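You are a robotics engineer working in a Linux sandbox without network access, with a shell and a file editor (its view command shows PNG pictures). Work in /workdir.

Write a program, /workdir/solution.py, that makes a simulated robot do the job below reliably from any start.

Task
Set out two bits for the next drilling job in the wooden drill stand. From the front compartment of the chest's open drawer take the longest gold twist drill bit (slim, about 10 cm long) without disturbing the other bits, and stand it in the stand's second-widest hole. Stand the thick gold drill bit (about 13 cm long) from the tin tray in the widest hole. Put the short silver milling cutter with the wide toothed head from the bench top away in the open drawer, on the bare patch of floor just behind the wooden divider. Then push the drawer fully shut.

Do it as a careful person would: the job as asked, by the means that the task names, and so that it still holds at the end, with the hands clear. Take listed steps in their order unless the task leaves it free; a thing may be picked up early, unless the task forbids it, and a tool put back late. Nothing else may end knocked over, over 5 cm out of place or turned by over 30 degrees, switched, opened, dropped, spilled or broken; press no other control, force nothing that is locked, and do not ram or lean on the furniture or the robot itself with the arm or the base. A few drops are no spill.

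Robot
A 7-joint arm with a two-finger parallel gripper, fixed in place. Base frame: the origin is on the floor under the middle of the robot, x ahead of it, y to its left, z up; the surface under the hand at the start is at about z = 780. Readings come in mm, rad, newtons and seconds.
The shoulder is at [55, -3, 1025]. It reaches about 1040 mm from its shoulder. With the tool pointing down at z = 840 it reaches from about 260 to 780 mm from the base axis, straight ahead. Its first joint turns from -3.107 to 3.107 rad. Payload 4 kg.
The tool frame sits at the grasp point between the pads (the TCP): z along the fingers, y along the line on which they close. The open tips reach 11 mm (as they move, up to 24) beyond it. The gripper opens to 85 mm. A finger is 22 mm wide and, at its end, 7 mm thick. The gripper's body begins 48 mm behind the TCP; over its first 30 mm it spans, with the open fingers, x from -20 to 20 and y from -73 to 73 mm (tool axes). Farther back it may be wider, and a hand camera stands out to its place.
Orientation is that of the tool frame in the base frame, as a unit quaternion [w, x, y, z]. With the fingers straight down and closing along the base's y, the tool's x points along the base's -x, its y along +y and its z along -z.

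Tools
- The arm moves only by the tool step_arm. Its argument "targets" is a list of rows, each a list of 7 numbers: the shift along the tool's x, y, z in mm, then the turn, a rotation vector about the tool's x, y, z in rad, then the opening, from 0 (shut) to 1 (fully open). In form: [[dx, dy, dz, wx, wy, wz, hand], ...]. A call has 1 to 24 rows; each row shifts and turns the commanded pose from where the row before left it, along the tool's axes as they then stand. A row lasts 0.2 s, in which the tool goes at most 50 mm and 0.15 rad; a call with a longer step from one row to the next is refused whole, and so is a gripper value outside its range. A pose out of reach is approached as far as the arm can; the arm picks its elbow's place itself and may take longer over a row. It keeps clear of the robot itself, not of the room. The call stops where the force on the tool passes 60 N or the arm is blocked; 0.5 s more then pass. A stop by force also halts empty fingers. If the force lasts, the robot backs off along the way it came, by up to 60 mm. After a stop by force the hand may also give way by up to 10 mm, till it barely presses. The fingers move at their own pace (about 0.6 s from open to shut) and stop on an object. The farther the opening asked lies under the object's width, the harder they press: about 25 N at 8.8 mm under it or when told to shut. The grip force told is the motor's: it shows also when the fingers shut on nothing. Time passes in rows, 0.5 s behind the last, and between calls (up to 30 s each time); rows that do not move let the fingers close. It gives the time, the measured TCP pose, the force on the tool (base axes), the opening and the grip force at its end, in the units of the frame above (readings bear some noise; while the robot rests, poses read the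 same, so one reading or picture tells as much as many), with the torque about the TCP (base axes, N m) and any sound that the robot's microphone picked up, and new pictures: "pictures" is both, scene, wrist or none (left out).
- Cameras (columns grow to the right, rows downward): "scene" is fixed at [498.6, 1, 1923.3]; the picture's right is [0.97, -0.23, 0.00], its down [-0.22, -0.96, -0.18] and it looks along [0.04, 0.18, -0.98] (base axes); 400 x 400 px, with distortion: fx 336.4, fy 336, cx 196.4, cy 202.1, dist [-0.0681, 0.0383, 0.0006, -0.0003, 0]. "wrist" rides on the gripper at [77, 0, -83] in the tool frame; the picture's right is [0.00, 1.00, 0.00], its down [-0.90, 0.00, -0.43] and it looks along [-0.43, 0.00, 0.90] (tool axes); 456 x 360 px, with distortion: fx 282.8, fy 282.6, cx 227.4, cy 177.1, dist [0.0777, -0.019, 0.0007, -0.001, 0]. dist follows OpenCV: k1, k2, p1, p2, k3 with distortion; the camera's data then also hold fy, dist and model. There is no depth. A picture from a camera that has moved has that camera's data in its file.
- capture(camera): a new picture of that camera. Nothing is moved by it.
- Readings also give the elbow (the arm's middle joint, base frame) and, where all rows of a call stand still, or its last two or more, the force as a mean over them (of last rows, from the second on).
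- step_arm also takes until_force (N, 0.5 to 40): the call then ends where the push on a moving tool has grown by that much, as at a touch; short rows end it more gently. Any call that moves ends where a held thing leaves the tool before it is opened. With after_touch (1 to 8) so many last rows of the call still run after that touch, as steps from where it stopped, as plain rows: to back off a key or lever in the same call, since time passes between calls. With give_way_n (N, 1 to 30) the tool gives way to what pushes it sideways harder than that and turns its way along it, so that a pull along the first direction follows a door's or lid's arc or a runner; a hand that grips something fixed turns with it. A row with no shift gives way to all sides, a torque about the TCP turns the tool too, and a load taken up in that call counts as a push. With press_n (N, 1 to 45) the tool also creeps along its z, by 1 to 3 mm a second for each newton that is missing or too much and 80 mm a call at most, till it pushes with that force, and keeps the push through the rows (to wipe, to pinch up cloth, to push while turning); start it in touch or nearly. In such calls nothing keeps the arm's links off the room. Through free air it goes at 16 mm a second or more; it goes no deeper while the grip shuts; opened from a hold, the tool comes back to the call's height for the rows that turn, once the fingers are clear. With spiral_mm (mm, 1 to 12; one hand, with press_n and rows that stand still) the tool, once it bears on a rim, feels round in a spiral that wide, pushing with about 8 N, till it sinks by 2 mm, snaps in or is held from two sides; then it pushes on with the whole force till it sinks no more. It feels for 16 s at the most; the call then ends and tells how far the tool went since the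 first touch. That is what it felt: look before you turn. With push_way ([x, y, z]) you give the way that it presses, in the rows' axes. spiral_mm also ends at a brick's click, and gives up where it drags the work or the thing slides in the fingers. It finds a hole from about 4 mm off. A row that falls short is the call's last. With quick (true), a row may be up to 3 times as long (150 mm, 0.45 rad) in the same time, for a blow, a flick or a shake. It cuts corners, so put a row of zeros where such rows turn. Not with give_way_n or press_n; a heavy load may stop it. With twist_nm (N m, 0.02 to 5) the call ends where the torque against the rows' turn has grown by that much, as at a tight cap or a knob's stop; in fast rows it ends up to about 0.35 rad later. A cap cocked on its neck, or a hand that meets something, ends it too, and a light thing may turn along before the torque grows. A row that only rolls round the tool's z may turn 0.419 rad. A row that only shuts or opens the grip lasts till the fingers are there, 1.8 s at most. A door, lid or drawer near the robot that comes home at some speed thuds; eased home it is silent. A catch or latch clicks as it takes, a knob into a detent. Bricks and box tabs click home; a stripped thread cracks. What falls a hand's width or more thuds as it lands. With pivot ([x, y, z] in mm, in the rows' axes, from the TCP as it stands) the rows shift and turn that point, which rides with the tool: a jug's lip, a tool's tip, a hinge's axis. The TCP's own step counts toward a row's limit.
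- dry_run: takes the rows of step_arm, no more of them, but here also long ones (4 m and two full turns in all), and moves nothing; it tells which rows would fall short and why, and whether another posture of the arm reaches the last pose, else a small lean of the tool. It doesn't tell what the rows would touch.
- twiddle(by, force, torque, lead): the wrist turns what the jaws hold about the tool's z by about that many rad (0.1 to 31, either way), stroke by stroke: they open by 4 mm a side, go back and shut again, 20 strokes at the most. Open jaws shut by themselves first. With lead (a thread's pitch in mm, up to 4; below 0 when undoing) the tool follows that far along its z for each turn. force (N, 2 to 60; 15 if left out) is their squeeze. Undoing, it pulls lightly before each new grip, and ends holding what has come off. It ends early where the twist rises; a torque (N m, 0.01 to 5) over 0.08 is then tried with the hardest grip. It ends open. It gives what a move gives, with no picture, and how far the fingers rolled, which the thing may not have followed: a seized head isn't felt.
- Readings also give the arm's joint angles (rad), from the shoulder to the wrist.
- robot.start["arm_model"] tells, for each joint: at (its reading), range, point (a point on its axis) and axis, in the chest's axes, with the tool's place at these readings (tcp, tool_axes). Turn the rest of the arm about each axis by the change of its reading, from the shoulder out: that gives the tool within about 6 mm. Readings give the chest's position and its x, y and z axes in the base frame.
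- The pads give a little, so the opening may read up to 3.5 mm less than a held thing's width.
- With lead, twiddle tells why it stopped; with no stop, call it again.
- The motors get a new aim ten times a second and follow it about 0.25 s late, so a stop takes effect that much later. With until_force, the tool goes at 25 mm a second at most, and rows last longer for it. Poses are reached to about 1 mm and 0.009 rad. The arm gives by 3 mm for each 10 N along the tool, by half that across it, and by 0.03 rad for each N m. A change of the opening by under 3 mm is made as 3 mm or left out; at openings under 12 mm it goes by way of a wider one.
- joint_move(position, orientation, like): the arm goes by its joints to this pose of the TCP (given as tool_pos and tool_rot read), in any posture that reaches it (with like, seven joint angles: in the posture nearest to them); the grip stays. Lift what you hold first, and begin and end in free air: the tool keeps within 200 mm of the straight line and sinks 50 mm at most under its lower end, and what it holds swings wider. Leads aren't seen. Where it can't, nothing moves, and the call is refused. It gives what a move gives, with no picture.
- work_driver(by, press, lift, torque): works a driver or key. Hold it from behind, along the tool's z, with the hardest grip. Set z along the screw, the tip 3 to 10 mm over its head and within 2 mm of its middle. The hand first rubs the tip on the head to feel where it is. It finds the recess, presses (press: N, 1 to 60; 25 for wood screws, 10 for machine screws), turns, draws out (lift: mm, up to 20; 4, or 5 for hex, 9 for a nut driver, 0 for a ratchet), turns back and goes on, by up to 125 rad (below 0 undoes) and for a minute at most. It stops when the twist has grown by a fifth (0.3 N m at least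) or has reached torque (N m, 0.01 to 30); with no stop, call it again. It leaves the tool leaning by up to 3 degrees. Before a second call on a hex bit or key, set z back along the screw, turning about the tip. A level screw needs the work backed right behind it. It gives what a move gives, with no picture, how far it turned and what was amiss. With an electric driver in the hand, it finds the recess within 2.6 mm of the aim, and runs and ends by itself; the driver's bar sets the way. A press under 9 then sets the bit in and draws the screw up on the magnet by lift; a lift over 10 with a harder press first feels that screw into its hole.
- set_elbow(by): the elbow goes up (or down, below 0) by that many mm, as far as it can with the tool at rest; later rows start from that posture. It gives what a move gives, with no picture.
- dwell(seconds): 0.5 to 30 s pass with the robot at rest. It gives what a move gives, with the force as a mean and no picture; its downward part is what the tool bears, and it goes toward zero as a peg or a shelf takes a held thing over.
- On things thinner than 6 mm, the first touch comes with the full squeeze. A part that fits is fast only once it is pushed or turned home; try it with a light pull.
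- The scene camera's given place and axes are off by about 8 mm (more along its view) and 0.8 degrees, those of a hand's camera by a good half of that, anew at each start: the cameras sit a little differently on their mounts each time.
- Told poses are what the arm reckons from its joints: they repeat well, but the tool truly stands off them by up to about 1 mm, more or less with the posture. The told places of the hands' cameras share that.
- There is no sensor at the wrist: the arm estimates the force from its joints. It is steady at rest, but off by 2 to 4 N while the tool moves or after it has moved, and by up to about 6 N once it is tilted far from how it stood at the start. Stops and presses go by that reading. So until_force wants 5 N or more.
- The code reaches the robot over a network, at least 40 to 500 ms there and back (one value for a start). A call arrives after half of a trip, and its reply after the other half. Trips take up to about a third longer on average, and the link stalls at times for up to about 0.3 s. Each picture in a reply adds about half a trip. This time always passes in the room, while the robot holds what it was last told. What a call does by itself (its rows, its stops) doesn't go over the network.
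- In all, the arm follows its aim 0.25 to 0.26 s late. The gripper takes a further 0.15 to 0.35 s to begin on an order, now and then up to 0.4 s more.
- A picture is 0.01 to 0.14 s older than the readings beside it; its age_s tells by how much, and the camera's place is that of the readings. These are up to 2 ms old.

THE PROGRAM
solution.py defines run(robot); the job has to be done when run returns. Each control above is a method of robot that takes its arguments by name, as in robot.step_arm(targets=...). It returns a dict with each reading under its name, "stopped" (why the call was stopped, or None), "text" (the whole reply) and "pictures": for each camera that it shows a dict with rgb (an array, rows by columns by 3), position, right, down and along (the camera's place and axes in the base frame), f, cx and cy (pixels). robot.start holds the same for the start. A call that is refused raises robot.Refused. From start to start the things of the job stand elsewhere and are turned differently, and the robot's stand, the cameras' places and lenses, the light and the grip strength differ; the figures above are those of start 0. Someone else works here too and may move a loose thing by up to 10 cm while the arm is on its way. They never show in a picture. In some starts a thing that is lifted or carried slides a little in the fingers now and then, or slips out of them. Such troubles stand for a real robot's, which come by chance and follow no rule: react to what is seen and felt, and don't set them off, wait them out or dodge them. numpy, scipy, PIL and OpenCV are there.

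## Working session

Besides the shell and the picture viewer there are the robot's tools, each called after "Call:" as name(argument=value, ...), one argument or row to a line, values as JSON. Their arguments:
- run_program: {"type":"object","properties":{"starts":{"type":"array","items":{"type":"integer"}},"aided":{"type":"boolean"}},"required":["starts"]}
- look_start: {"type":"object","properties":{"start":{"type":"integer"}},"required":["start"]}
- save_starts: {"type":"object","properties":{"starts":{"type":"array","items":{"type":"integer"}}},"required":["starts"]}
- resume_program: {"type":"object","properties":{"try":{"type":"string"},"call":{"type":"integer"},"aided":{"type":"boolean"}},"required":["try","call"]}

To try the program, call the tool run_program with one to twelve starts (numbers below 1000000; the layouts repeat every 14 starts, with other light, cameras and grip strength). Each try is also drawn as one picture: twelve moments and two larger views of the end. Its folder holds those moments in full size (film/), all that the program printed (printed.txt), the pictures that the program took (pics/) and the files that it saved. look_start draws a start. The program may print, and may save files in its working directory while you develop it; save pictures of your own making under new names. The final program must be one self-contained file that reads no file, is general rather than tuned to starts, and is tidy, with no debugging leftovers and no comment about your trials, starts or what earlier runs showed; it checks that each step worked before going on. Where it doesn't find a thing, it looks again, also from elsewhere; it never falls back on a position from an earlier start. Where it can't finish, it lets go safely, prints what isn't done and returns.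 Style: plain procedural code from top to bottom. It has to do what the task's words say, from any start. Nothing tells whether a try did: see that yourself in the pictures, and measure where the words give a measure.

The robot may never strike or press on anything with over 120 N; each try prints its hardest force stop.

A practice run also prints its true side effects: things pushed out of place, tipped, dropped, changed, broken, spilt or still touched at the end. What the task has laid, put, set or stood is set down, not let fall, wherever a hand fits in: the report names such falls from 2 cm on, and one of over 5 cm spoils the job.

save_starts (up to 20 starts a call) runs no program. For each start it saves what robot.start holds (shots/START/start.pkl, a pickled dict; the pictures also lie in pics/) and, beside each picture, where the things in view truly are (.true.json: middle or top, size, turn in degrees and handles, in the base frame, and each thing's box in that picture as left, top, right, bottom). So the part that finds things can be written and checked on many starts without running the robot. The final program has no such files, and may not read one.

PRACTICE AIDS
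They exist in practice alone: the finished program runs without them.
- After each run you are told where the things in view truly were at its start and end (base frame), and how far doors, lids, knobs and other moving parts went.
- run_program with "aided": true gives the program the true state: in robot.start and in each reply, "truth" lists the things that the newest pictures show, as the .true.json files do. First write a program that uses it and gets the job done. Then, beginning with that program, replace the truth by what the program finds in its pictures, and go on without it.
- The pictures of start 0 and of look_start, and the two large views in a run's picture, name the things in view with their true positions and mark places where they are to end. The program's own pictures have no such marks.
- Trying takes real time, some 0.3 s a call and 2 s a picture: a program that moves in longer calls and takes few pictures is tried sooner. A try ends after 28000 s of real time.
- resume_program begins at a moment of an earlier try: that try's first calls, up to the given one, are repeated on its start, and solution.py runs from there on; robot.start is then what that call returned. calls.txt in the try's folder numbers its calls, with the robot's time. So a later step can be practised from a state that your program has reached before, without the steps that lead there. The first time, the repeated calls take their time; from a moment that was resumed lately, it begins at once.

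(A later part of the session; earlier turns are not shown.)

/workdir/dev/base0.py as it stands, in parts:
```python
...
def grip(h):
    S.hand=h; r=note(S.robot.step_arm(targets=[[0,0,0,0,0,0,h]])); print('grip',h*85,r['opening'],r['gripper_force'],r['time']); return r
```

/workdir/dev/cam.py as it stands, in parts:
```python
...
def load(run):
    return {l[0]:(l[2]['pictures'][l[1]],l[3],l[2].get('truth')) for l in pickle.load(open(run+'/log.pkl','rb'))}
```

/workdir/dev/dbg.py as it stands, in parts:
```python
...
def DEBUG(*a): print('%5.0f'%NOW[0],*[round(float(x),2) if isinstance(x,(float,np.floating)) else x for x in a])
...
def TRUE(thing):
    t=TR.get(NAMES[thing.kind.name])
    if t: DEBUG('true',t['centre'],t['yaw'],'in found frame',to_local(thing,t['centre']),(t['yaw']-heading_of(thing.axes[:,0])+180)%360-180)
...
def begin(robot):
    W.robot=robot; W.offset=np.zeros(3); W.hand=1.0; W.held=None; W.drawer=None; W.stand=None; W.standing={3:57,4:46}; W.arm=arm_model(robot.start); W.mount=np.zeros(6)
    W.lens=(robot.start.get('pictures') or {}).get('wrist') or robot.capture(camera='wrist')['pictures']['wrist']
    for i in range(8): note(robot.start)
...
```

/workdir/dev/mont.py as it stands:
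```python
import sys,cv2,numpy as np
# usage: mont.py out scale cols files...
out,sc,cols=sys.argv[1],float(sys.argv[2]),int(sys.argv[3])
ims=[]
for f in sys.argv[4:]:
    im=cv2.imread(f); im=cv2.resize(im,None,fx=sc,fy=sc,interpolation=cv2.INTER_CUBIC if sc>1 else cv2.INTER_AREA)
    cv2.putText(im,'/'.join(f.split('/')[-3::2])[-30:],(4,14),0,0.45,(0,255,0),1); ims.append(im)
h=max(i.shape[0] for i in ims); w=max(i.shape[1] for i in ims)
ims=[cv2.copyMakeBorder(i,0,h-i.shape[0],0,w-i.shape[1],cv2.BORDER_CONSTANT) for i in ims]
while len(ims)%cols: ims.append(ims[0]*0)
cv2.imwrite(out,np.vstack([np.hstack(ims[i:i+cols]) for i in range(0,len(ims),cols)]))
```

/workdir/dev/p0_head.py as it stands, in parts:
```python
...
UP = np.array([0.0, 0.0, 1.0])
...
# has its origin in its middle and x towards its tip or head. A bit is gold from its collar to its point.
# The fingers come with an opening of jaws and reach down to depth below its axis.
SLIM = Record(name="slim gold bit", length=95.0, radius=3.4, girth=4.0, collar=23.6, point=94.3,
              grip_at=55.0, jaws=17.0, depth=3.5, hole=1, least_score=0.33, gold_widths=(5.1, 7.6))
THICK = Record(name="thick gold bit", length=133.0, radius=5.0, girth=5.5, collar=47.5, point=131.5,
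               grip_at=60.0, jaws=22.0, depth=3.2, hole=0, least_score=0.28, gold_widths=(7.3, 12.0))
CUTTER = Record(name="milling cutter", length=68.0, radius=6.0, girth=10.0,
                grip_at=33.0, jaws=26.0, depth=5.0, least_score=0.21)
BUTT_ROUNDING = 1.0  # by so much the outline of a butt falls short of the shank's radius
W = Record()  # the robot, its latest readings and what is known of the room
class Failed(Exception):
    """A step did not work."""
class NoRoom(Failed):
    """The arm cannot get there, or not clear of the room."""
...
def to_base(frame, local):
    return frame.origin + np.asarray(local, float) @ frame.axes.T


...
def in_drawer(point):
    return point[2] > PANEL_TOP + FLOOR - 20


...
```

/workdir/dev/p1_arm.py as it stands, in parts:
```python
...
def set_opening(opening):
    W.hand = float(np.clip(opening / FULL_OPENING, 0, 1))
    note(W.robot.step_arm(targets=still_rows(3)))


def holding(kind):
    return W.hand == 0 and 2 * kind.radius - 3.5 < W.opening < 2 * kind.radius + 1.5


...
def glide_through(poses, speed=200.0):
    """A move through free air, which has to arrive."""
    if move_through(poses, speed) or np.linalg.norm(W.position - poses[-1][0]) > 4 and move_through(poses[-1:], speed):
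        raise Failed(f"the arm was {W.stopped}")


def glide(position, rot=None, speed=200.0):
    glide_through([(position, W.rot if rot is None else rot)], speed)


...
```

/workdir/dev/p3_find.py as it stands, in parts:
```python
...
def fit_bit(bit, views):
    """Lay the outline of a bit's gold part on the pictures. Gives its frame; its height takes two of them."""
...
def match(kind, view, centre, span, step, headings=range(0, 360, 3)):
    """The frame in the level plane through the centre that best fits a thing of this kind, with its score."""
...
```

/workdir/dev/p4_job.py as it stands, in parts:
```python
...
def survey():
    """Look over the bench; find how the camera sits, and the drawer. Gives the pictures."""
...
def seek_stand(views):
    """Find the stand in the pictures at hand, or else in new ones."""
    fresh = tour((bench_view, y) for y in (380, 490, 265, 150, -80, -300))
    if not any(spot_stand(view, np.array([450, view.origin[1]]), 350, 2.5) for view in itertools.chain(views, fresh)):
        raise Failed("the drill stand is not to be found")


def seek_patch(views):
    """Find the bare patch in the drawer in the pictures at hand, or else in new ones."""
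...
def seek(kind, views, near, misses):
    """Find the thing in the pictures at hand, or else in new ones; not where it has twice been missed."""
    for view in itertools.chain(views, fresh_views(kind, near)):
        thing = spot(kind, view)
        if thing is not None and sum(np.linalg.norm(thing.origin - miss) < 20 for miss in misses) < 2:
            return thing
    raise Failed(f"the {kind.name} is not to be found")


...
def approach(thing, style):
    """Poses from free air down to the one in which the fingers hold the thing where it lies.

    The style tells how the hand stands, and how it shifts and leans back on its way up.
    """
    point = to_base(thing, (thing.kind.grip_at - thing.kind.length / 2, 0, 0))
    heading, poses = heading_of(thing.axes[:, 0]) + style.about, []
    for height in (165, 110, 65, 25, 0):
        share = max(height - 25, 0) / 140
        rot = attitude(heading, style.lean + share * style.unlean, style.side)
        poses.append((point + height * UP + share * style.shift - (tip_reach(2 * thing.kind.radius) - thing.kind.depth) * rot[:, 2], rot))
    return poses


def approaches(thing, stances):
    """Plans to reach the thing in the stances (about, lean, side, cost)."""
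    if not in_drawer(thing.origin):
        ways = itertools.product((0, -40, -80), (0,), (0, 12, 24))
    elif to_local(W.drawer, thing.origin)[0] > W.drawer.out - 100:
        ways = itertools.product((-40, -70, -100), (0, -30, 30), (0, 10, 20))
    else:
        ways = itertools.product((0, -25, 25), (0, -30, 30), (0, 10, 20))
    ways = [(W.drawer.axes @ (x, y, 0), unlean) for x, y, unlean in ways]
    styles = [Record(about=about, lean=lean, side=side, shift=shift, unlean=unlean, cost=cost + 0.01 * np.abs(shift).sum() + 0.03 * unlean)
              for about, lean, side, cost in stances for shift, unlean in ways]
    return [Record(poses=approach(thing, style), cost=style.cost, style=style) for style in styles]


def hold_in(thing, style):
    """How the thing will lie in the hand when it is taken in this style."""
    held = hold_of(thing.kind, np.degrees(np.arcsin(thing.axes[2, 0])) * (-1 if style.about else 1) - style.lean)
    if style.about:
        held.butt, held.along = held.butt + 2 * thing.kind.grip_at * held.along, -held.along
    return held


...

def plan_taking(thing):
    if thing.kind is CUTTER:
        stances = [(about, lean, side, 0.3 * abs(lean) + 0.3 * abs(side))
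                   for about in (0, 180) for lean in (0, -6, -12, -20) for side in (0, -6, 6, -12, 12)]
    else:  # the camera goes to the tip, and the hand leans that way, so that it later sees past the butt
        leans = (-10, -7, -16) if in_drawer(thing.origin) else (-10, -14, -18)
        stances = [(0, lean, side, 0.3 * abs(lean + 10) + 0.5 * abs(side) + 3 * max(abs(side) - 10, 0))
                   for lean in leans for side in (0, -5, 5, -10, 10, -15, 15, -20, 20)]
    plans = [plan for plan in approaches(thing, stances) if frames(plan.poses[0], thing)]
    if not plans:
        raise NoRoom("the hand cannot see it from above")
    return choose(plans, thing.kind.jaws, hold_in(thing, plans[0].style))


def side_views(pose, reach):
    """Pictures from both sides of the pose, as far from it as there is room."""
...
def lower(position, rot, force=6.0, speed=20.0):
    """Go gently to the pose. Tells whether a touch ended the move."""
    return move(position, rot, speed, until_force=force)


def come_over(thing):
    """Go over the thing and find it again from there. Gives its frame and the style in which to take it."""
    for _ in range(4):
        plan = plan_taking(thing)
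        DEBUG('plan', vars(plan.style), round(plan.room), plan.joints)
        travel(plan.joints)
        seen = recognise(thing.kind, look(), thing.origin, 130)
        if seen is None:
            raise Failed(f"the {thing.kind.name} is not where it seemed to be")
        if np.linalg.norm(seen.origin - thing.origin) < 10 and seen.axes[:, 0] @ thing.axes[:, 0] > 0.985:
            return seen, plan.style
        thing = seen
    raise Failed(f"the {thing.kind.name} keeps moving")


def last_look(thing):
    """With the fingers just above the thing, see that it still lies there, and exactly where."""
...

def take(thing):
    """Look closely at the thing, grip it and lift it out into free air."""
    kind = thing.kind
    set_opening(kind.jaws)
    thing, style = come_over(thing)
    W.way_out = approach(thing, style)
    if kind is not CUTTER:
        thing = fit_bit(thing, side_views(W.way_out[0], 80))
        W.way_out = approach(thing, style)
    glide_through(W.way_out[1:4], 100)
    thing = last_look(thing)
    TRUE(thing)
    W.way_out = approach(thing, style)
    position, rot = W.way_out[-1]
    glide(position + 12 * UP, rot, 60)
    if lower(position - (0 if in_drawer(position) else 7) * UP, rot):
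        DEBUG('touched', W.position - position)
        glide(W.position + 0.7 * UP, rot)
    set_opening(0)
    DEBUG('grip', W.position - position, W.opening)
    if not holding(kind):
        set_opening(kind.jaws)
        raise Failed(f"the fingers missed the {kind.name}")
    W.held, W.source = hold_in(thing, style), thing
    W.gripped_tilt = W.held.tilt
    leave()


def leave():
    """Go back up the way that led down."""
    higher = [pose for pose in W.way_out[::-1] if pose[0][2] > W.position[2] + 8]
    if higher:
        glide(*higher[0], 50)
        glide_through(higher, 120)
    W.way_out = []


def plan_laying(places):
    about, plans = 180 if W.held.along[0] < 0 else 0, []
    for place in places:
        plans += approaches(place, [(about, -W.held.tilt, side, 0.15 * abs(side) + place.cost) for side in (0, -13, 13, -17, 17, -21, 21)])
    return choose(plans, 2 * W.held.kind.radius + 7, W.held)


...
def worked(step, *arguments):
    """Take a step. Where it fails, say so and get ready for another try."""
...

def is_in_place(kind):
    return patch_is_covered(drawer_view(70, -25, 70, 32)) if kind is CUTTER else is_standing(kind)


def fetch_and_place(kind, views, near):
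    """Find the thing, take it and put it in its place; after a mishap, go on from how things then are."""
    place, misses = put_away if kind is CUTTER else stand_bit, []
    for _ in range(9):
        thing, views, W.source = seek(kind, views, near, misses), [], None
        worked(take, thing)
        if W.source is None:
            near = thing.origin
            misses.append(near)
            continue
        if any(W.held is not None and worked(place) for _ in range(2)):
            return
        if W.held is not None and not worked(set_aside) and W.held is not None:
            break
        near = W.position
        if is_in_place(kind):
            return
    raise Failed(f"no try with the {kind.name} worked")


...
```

View /workdir/dev/tmp.png

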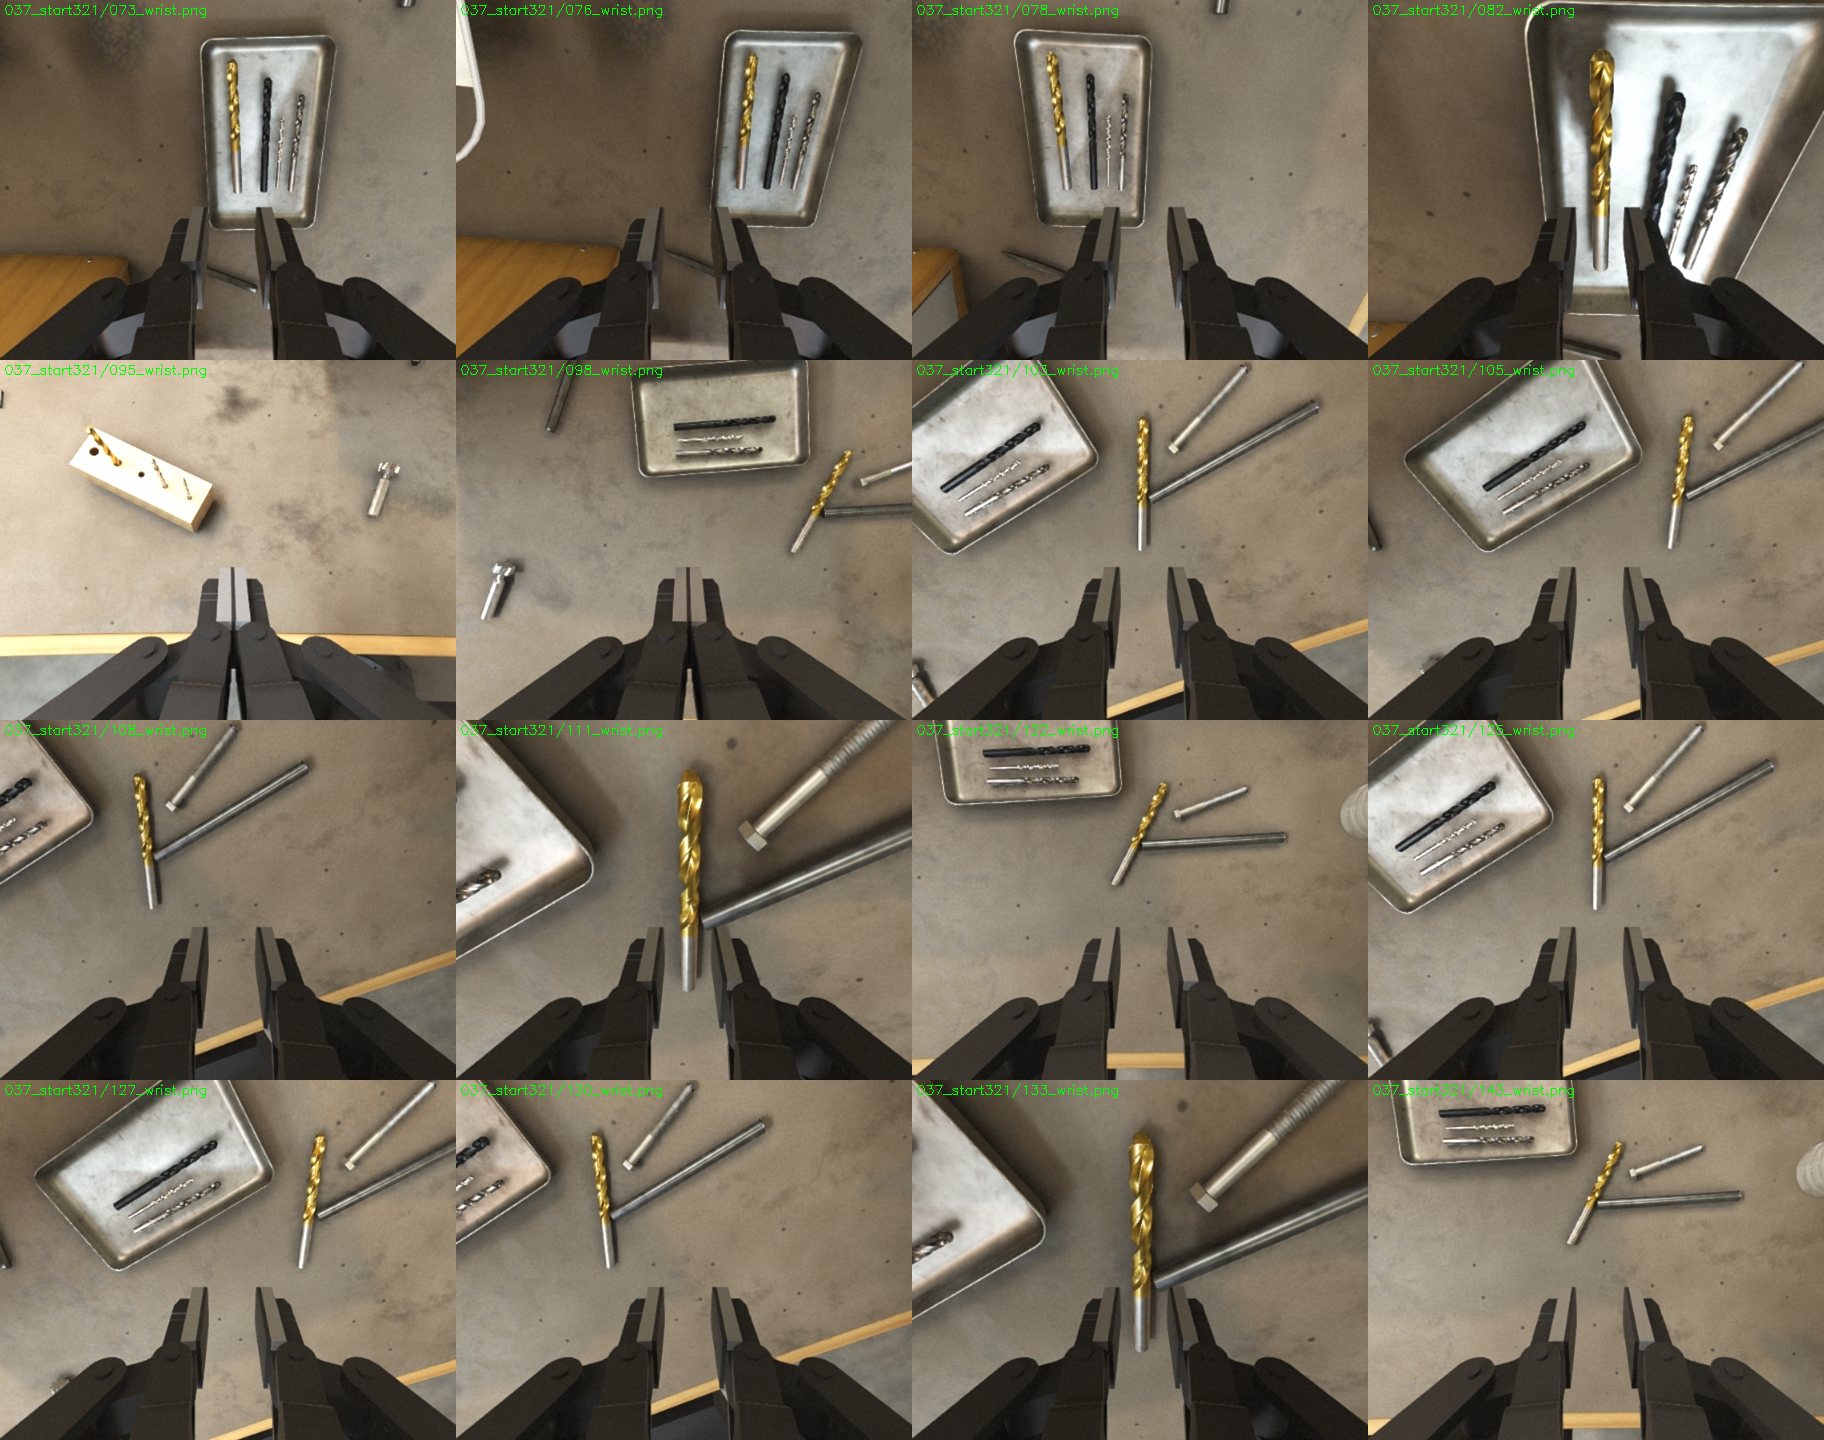

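```bash
cd /workdir; cat dev/x3.py; cat dev/sum.py; grep -h -A1 "touched" runs/03[0-6]_*/debug.txt | grep -v "^--" | awk '{print $2,$3,$4,$5,$6,$7,$8}' | paste - - | tr -s ' ' | sort -k12 | head -90 | cut -c1-90 | column -c 200
```

```text
# ---- DEV: drop each thing once
_run0=_run
def _run(robot):
    rng=np.random.default_rng(int(robot.start['pictures']['wrist']['rgb'].sum())); due={k:int(rng.choice([rng.integers(3,14),rng.integers(14,45)])) for k in NAMES}; DEBUG('due',due)
    class R:
        Refused=robot.Refused
        def step_arm(self,targets,**k):
            n=W.held.kind.name if W.held is not None else None
            if n in due and np.abs(np.array(targets)[:,:6]).max()>0:
                if due[n]<=len(targets):
                    i=due.pop(n); robot.step_arm(targets=targets[:i]+[[0]*6+[0.3]]*3)
                    r=robot.step_arm(targets=[[0]*7]*4,pictures='both'); r['stopped']='dropped'; r['pictures']={}
                    print('DROP',n,r['tool_pos'],[t['centre'] for t in r['truth'] if t['name']==NAMES[n]]); return r
                due[n]-=len(targets)
            return robot.step_arm(targets=targets,**k)
        def __getattr__(self,n): return getattr(robot,n)
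    _run0(R())
import sys,re,glob,pickle
keys=sys.argv[2].split(',') if len(sys.argv)>2 else None
for d in sorted(glob.glob(f'/workdir/runs/{sys.argv[1]}*'),key=lambda d:(d.split('_start')[0],int(d.split('start')[1]))):
    L=open(d+'/debug.txt').read().replace('np.float64','').replace('array','').split('\n')
    out=[]
    for l in L:
        b=re.sub(r'\s+',' ',l[6:] if l.startswith(' ') else l).strip().replace('[ ','[')
        if not b: continue
        if keys is None or any(b.startswith(k) for k in keys) or not l.startswith(' '): out.append(b[:int(sys.argv[3]) if len(sys.argv)>3 else 90])
    print(d.split('/')[-1],' | '.join(out))bash: column: command not found
```

```bash
cd /workdir; P=runs/037_start321/pics; python3 dev/mont.py dev/tmp.png 0.7 5 $(ls $P/*_wrist.png | tail -n +33 | head -20)
```

```text
(no output)
```

View /workdir/dev/tmp.png

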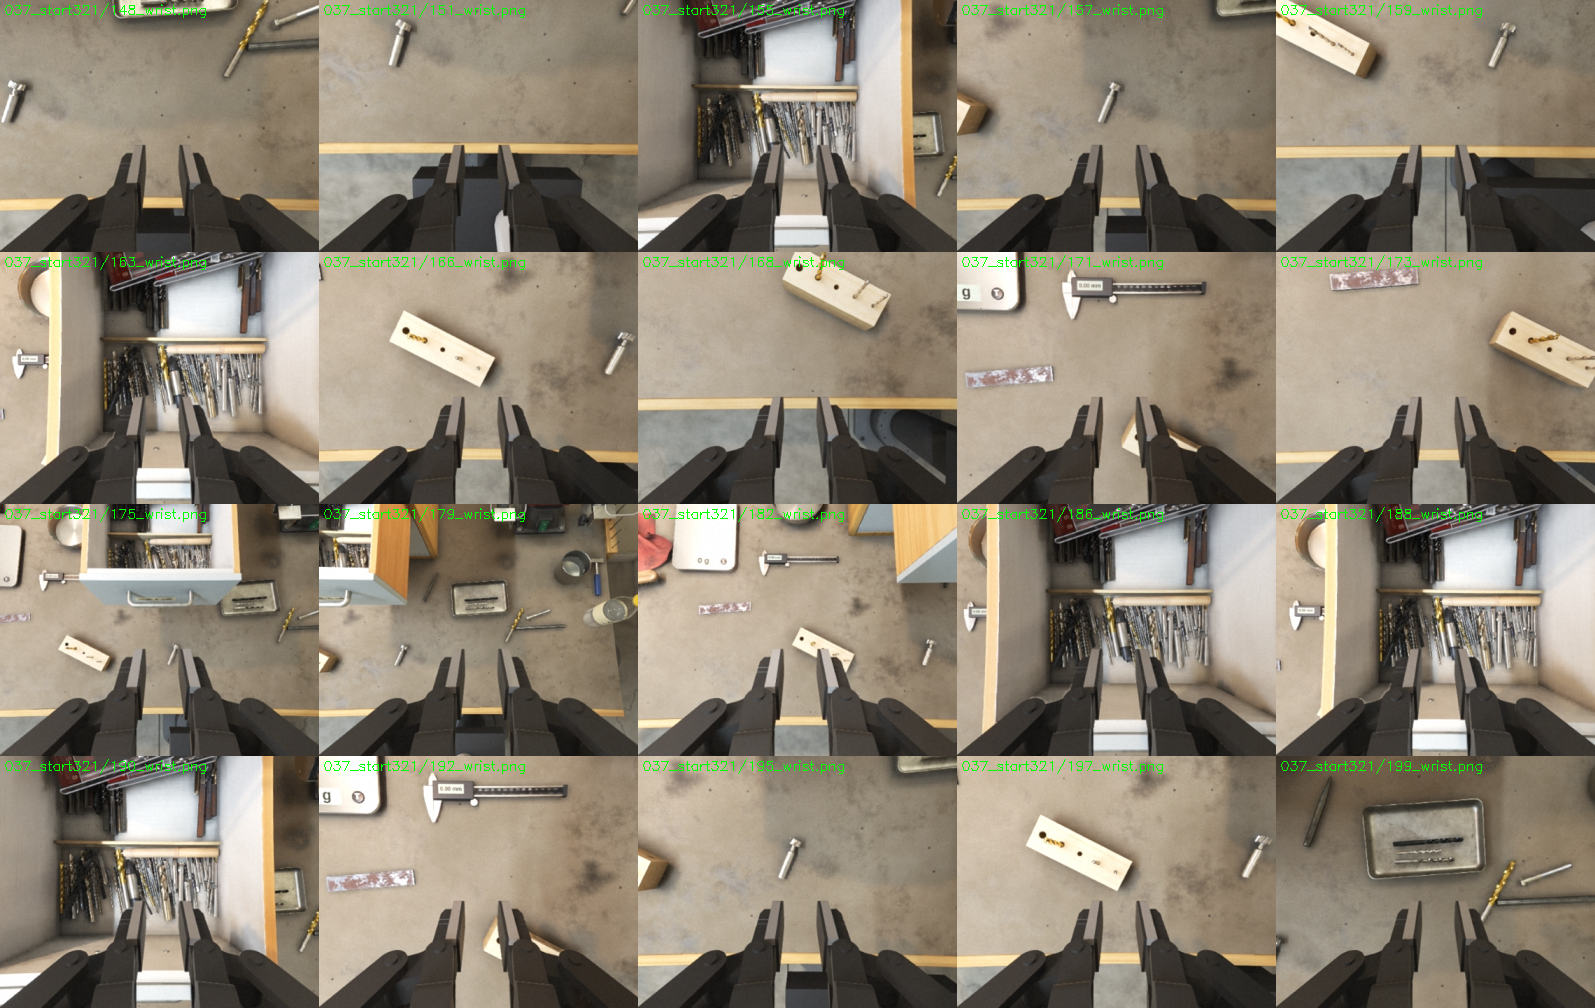

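```bash
cd /workdir; python3 - <<'E'
import glob,re,numpy as np
rows=[]
for f in sorted(glob.glob('runs/03[0-6]_*/debug.txt')):
    L=open(f).read().split('\n')
    for i,l in enumerate(L):
        m=re.match(r'\s*\d+ grip \[(.*)\] (.*)',l)
        if m:
            v=list(map(float,m.group(1).split())); rows.append((float(m.group(2)),v[2],'touched' in L[i-1],f[5:17]))
for lo,hi,n in ((4.5,7.6,'slim'),(7.6,10.3,'thick'),(10.3,14,'cutter')):
    r=[x for x in rows if lo<x[0]<=hi]; z=np.array([x[1] for x in r]); print(n,len(r),np.percentile(z,[0,5,50,95,100]).round(1),sum(x[2] for x in r),np.percentile([x[0] for x in r],[0,50,100]))
print([x for x in rows if x[0]<=4.5 or x[0]>14])
E
```

```text
slim 50 [-0.4 -0.2  0.5  2.1  4.5] 4 [6.4 6.8 6.9]
thick 45 [-2.   0.2  1.2  2.8  3.8] 45 [ 9.9  9.9 10.1]
cutter 35 [-3.2 -3.1 -1.3  1.3  1.8] 35 [11.5 12.  12.1]
[(0.0, 8.77, True, '035_start7/d'), (0.0, 9.18, True, '035_start7/d'), (0.0, 3.09, True, '035_start9/d')]
```

```bash
cd /workdir; python3 - <<'E'
def sub(f,a,b):
    s=open(f).read(); assert s.count(a)==1,(f,a,s.count(a)); open(f,'w').write(s.replace(a,b))
f='dev/p0_head.py'
sub(f,"# The fingers come with an opening of jaws and reach down to depth below its axis.\n",
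"# The fingers come with an opening of jaws and reach down to depth below its axis. Where something is in\n# their way at grip_at, they try the other slides: places so much nearer to the butt.\n")
sub(f,"grip_at=55.0, jaws=17.0, depth=3.5, hole=1,","grip_at=55.0, slides=(0, -22, 22), jaws=17.0, depth=3.5,\n              hole=1,")
sub(f,"grip_at=60.0, jaws=22.0, depth=3.2, hole=0,","grip_at=60.0, slides=(0, -30, 28), jaws=22.0, depth=3.2,\n               hole=0,")
sub(f,"grip_at=33.0, jaws=26.0,","grip_at=33.0, slides=(0, 20, -10), jaws=26.0,")
f='dev/p4_job.py'
sub(f,"    The style tells how the hand stands, and how it shifts and leans back on its way up.","    The style tells where the fingers hold it, how the hand stands, and how it shifts and leans back on its way up.")
sub(f,"(thing.kind.grip_at - thing.kind.length / 2, 0, 0))\n    heading, poses","(thing.kind.grip_at - style.slide - thing.kind.length / 2, 0, 0))\n    heading, poses")
sub(f,"def approaches(thing, stances):","def approaches(thing, stances, slide):")
sub(f,"""    styles = [Record(about=about, lean=lean, side=side, shift=shift, unlean=unlean, cost=cost + 0.01 * np.abs(shift).sum() + 0.03 * unlean)
""","""    styles = [Record(slide=slide, about=about, lean=lean, side=side, shift=shift, unlean=unlean,
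                     cost=cost + 0.01 * np.abs(shift).sum() + 0.03 * unlean)
""")
sub(f,"* (-1 if style.about else 1) - style.lean)","* (-1 if style.about else 1) - style.lean, style.slide)")
sub(f,"held.butt + 2 * thing.kind.grip_at * held.along","held.butt + 2 * (thing.kind.grip_at - style.slide) * held.along")
sub(f,"def plan_taking(thing):","def plan_taking(thing, slide):")
sub(f,"for plan in approaches(thing, stances) if","for plan in approaches(thing, stances, slide) if")
sub(f,"def come_over(thing):","def come_over(thing, slide):")
sub(f,"plan = plan_taking(thing)","plan = plan_taking(thing, slide)")
s=open(f).read()
a=s.index("def take(thing):"); b=s.index("def leave():")
s=s[:a]+'''def grip(thing, slide):
    """Look closely at the thing, go down to it and shut the fingers on it."""
    kind = thing.kind
    thing, style = come_over(thing, slide)
    W.way_out = approach(thing, style)
    if kind is not CUTTER:
        thing = fit_bit(thing, side_views(W.way_out[0], 80))
        W.way_out = approach(thing, style)
    glide_through(W.way_out[1:4], 100)
    thing = last_look(thing)
    TRUE(thing)
    W.way_out = approach(thing, style)
    position, rot = W.way_out[-1]
    glide(position + 14 * UP, rot, 60)
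    if lower(position - (0 if in_drawer(position) else 7) * UP, rot):
        DEBUG('touched', W.position - position)
        glide(W.position + 0.7 * UP, rot)
    if W.position[2] > position[2] + 6.5:
        raise NoRoom("something lies in the way of the fingers")
    set_opening(0)
    DEBUG('grip', W.position - position, W.opening)
    if not holding(kind):
        raise NoRoom(f"the fingers missed the {kind.name}")
    W.held, W.source = hold_in(thing, style), thing
    W.gripped_tilt = W.held.tilt


def take(thing):
    """Grip the thing where the fingers find room, and lift it out into free air."""
    for slide in thing.kind.slides:
        set_opening(thing.kind.jaws)
        leave()
        try:
            grip(thing, slide)
        except NoRoom as failure:
            print(f"A grip failed because {failure}.")
        else:
            return leave()
    set_opening(thing.kind.jaws)
    raise Failed(f"the {thing.kind.name} is not to be gripped")


'''+s[b:]
open(f,'w').write(s)
sub(f,"""        plans += approaches(place, [(about, -W.held.tilt, side, 0.15 * abs(side) + place.cost) for side in (0, -13, 13, -17, 17, -21, 21)])
""","""        stances = [(about, -W.held.tilt, side, 0.15 * abs(side) + place.cost) for side in (0, -13, 13, -17, 17, -21, 21)]
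        plans += approaches(place, stances, W.held.slide)
""")
sub(f,"def is_in_place(kind):",'''def is_well_held():
    """Whether the hand holds its thing so that it can put it in its place; a bit has to be held near its middle."""
    return W.held is not None and (W.held.kind is CUTTER or abs(W.held.slide) < 15)


def is_in_place(kind):''')
sub(f,"any(W.held is not None and worked(place)","any(is_well_held() and worked(place)")
sub(f,'''raise Failed(f"the {kind.name} is not to be found")''','''raise Failed(f"the {kind.name} is not to be found{' where it can be taken' if misses else ''}")''')
E
dev/build.sh p0_head.py p1_arm.py p2_see.py p3_find.py p4_job.py dbg.py
```

```text
1638 ../solution.py
```

Call:
run_program(
  starts=[321],
  aided=false,
)

```text
start 321: the program ran to its end; ended at 275 s after 120 calls; force stops 0; side effects: none; picture: runs/038_start321/film.png
truly, at the start (base frame, mm): 6.8 mm twist drill bit middle [606.0, 311.0, 1015.0], turned -42.0 degrees; 8 mm hole of the drill stand top [434.0, 515.0, 790.0], turned 63.0 degrees; used 10 mm twist drill bit middle [634.0, -62.0, 789.0], turned -84.0 degrees; 10 mm hole of the drill stand top [447.0, 541.0, 790.0], turned 63.0 degrees; T-slot mill middle [412.0, 208.0, 788.0], turned -23.0 degrees; drill drawer back compartment top [722.0, 222.0, 1005.0], turned -90.0 degrees; drill drawer middle [689.0, 250.0, 1051.0], slid to 232.0 (shut 0.0, open 285.0)
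truly, at the end (base frame, mm): 8 mm hole of the drill stand top [434.0, 514.0, 790.0], turned 63.0 degrees; used 10 mm twist drill bit middle [447.0, 540.0, 856.0], turned 66.0 degrees; 10 mm hole of the drill stand top [447.0, 541.0, 790.0], turned 63.0 degrees; drill drawer middle [921.0, 250.0, 1051.0], slid to 0.0 (shut 0.0, open 285.0); hand tool drawer middle [921.0, 250.0, 1198.0], slid to 0.0 (shut 0.0, open 285.0); ear defenders middle [950.0, 250.0, 1346.0], turned -75.0 degrees; odds and ends drawer middle [919.0, 250.0, 874.0], slid to 0.0 (shut 0.0, open 285.0); centre punch middle [650.0, 120.0, 785.0], turned -22.0 degrees; left eye shield middle [804.0, -123.0, 995.0], turned to -0.0 degrees (shut 0.0, open 95.0); digital caliper middle [670.0, 545.0, 784.0], turned -90.0 degrees
truly, parts that move: drill drawer slides from 0 (shut) to 285 (open) mm: 232 at the start, -0 to 232 on the way, 0 at the end; caliper slider slides from 0 (shut) to 140 (open) mm: 0 at the start, 0 to 0 on the way, 0 at the end; left eye shield turns from 0 (shut) to 95 (open) degrees: -0 at the start, -0 to -0 on the way, -0 at the end; left tool rest slides from 0 (shut) to 14 (open) mm: 0 at the start, 0 to 0 on the way, 0 at the end; parts scale tare button slides from 0 (shut) to 2 (open) mm: -0 at the start, -0 to -0 on the way, -0 at the end; hand tool drawer slides from 0 (shut) to 285 (open) mm: 0 at the start, 0 to 0 on the way, 0 at the end; odds and ends drawer slides from 0 (shut) to 285 (open) mm: 0 at the start, 0 to 0 on the way, 0 at the end
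Done.
```

```bash
cd /workdir
cat > dev/x5.py <<'E'

# ---- DEV: go on after the thick bit has slipped
def _run(robot):
    begin(robot); W.way_out=[]
    set_opening(85)
    bench_views, drawer_views = survey()
    seek_stand(bench_views[::-1]); seek_patch(drawer_views[::-1])
    W.standing[1]=65.0
    fetch_and_place(THICK, bench_views, to_base(W.drawer,(100,-300,0)))
    print('thick done')
E
dev/build.sh p0_head.py p1_arm.py p2_see.py p3_find.py p4_job.py dbg.py x5.py
```

```text
1648 ../solution.py
```

Call:
resume_program(
  try="037_start321",
  call=73,
  aided=true,
)

```text
start 321: the program ran to its end; ended at 357 s after 99 calls; force stops 0; side effects: none; picture: runs/039_start321/film.png
truly, at the start (base frame, mm): 6.8 mm twist drill bit middle [606.0, 311.0, 1015.0], turned -42.0 degrees; 8 mm hole of the drill stand top [434.0, 515.0, 790.0], turned 63.0 degrees; used 10 mm twist drill bit middle [634.0, -62.0, 789.0], turned -84.0 degrees; 10 mm hole of the drill stand top [447.0, 541.0, 790.0], turned 63.0 degrees; T-slot mill middle [412.0, 208.0, 788.0], turned -23.0 degrees; drill drawer back compartment top [722.0, 222.0, 1005.0], turned -90.0 degrees; drill drawer middle [689.0, 250.0, 1051.0], slid to 232.0 (shut 0.0, open 285.0)
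truly, at the end (base frame, mm): 8 mm hole of the drill stand top [434.0, 513.0, 790.0], turned 63.0 degrees; used 10 mm twist drill bit middle [447.0, 540.0, 856.0], turned 67.0 degrees; 10 mm hole of the drill stand top [447.0, 540.0, 790.0], turned 63.0 degrees; T-slot mill middle [412.0, 208.0, 788.0], turned -23.0 degrees; drill drawer back compartment top [722.0, 222.0, 1005.0], turned -90.0 degrees; drill drawer middle [689.0, 250.0, 1051.0], slid to 232.0 (shut 0.0, open 285.0); 5 mm twist drill bit middle [406.0, 460.0, 833.0], turned 9.0 degrees; drill stand middle [420.0, 487.0, 800.0], turned 63.0 degrees; 4 mm twist drill bit middle [393.0, 433.0, 827.0], turned 67.0 degrees; flat steel bar middle [535.0, 750.0, 782.0], turned -85.0 degrees; 4.5 mm twist drill bit middle [618.0, 366.0, 1007.0], turned 1.0 degrees; 3.5 mm twist drill bit middle [616.0, 361.0, 1007.0], turned 1.0 degrees; 5 mm twist drill bit middle [617.0, 357.0, 1007.0], turned 1.0 degrees; 5.5 mm twist drill bit middle [619.0, 350.0, 1008.0], turned 4.0 degrees; 3.5 mm twist drill bit middle [616.0, 345.0, 1007.0], turned 4.0 degrees; 4 mm twist drill bit middle [622.0, 340.0, 1007.0], turned 7.0 degrees
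truly, parts that move: drill drawer slides from 0 (shut) to 285 (open) mm: 232 at the start, 232 to 232 on the way, 232 at the end; caliper slider slides from 0 (shut) to 140 (open) mm: 0 at the start, 0 to 0 on the way, 0 at the end; left eye shield turns from 0 (shut) to 95 (open) degrees: -0 at the start, -0 to -0 on the way, -0 at the end; left tool rest slides from 0 (shut) to 14 (open) mm: 0 at the start, 0 to 0 on the way, 0 at the end; parts scale tare button slides from 0 (shut) to 2 (open) mm: -0 at the start, -0 to -0 on the way, -0 at the end
A grip failed because something lies in the way of the fingers.
thick done
```

```bash
cd /workdir; cut -c1-150 runs/039_start321/debug.txt | grep -v "recognise\|gold\b\|shank\| fit " | head -60; python3 - <<'E'
import pickle
L=pickle.load(open('/workdir/runs/039_start321/log.pkl','rb')); print([l[0] for l in L])
E
```

```text
  184 drawer 0.3 [ 524.46  248.47 1139.  ] 0.84 [-0.6  -2.01 -3.75  0.05  0.06  0.08]
  191 drawer [ 523.35  248.72 1139.  ] -0.16 235.0
  191 stand 0.67 [421.59 482.79 820.  ] 62.9 0.97
  191 patch 169.0 -85.0 13.0 40.0 0.27
  194 plan {'slide': 0, 'about': 0, 'lean': -10, 'side': 0, 'shift': array([0., 0., 0.]), 'unlean': 12, 'cost': np.float64(0.36)} 20 [-0.36  0.44  0. 
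  211 last look 0.75 [-4.8  -0.    0.01] 0.0
  211 true [514.0, -168.0, 785.0] -28.0 in found frame [-0.69  1.04 -0.4 ] -0.19
  214 touched [0.83 0.19 9.48]
A grip failed because something lies in the way of the fingers.
  220 plan {'slide': -30, 'about': 0, 'lean': -10, 'side': 0, 'shift': array([0., 0., 0.]), 'unlean': 0, 'cost': np.float64(0.0)} 20 [-0.38  0.68  0. 
  235 last look 0.72 [-4.8  -0.6  -0.04] 0.0
  235 true [514.0, -168.0, 785.0] -28.0 in found frame [-1.3   0.98 -0.37] -0.02
  239 touched [ 0.51  0.47 -0.33]
  242 grip [ 0.41  0.37 -0.03] 9.9
  250 aside 448.0 -59.28 86.02
  250 lay {'slide': -30, 'about': 0, 'lean': np.float64(-9.472842817286276), 'side': 0, 'shift': array([0., 0., 0.]), 'unlean': 0, 'cost': np.float64(
  257 laid [0.1  0.64 0.72]
  272 stand 0.49 [420.03 482.97 820.  ] 62.9 0.98
  272 stands 20 0.0
  281 plan {'slide': 0, 'about': 0, 'lean': -10, 'side': 0, 'shift': array([0., 0., 0.]), 'unlean': 12, 'cost': np.float64(0.36)} 20 [-0.16  0.24  0. 
  299 last look 0.76 [-4.8  -0.    0.03] 0.0
  299 true [447.0, -56.0, 785.0] 0.0 in found frame [-0.76  1.68 -0.64] -0.14
  302 touched [ 0.07 -0.51 -0.95]
  305 grip [-0.13 -0.31 -0.75] 9.9
  322 hold [254.5  65.5] [10.15 -0.81  0.04] [-0.09  0.05  0.06 -0.09] 10.33
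  322 stand 0.5 [420.04 483.17 820.  ] 63.1 0.98
  322 standing -25 15.0 8 [ 1.43  1.2   0.    0.78  1.28  1.77 -2.04]
  329 hole [-0.7   0.27] 5.3 1.0
  331 butt 2.25 3.51
  335 hold [253.5   82.5  310.38] [11.31 -1.92  1.6 ] [ 2.89 -5.68 -0.69  2.29  2.78] 10.33
  335 hold [253.5   65.6  310.38] [ 9.16 -0.82 -0.09] [ 0.64 -0.5  -0.06 -0.13  0.13] 10.33
  339 hole [-0.05  0.09] 5.35 1.0
  343 over 1 [-0.06  0.09  4.22]
  347 entered [-1.06 -1.73 -0.23] [ 0.66  1.99 -5.97] None
  350 depth 0.0 30.31 [ 0.9 -1.5 -2.5]
  357 stands 20 1.0
thick done
['00_bench_view', '01_bench_view', '02_bench_view', '03_drawer_view', '04_drawer_view', '05_come_over', '06_side_views', '07_side_views', '08_last_look', '09_come_over', '10_side_views', '11_side_views', '12_last_look', '13_low_view', '14_stand_view', '15_low_view', '16_come_over', '17_side_views', '18_side_views', '19_last_look', '20_stand_view', '21_hover', '22_hover', '23_hover', '24_stand_bit']
```

```bash
cd /workdir; dev/build.sh p0_head.py p1_arm.py p2_see.py p3_find.py p4_job.py dbg.py x3.py
```

```text
1656 ../solution.py
```

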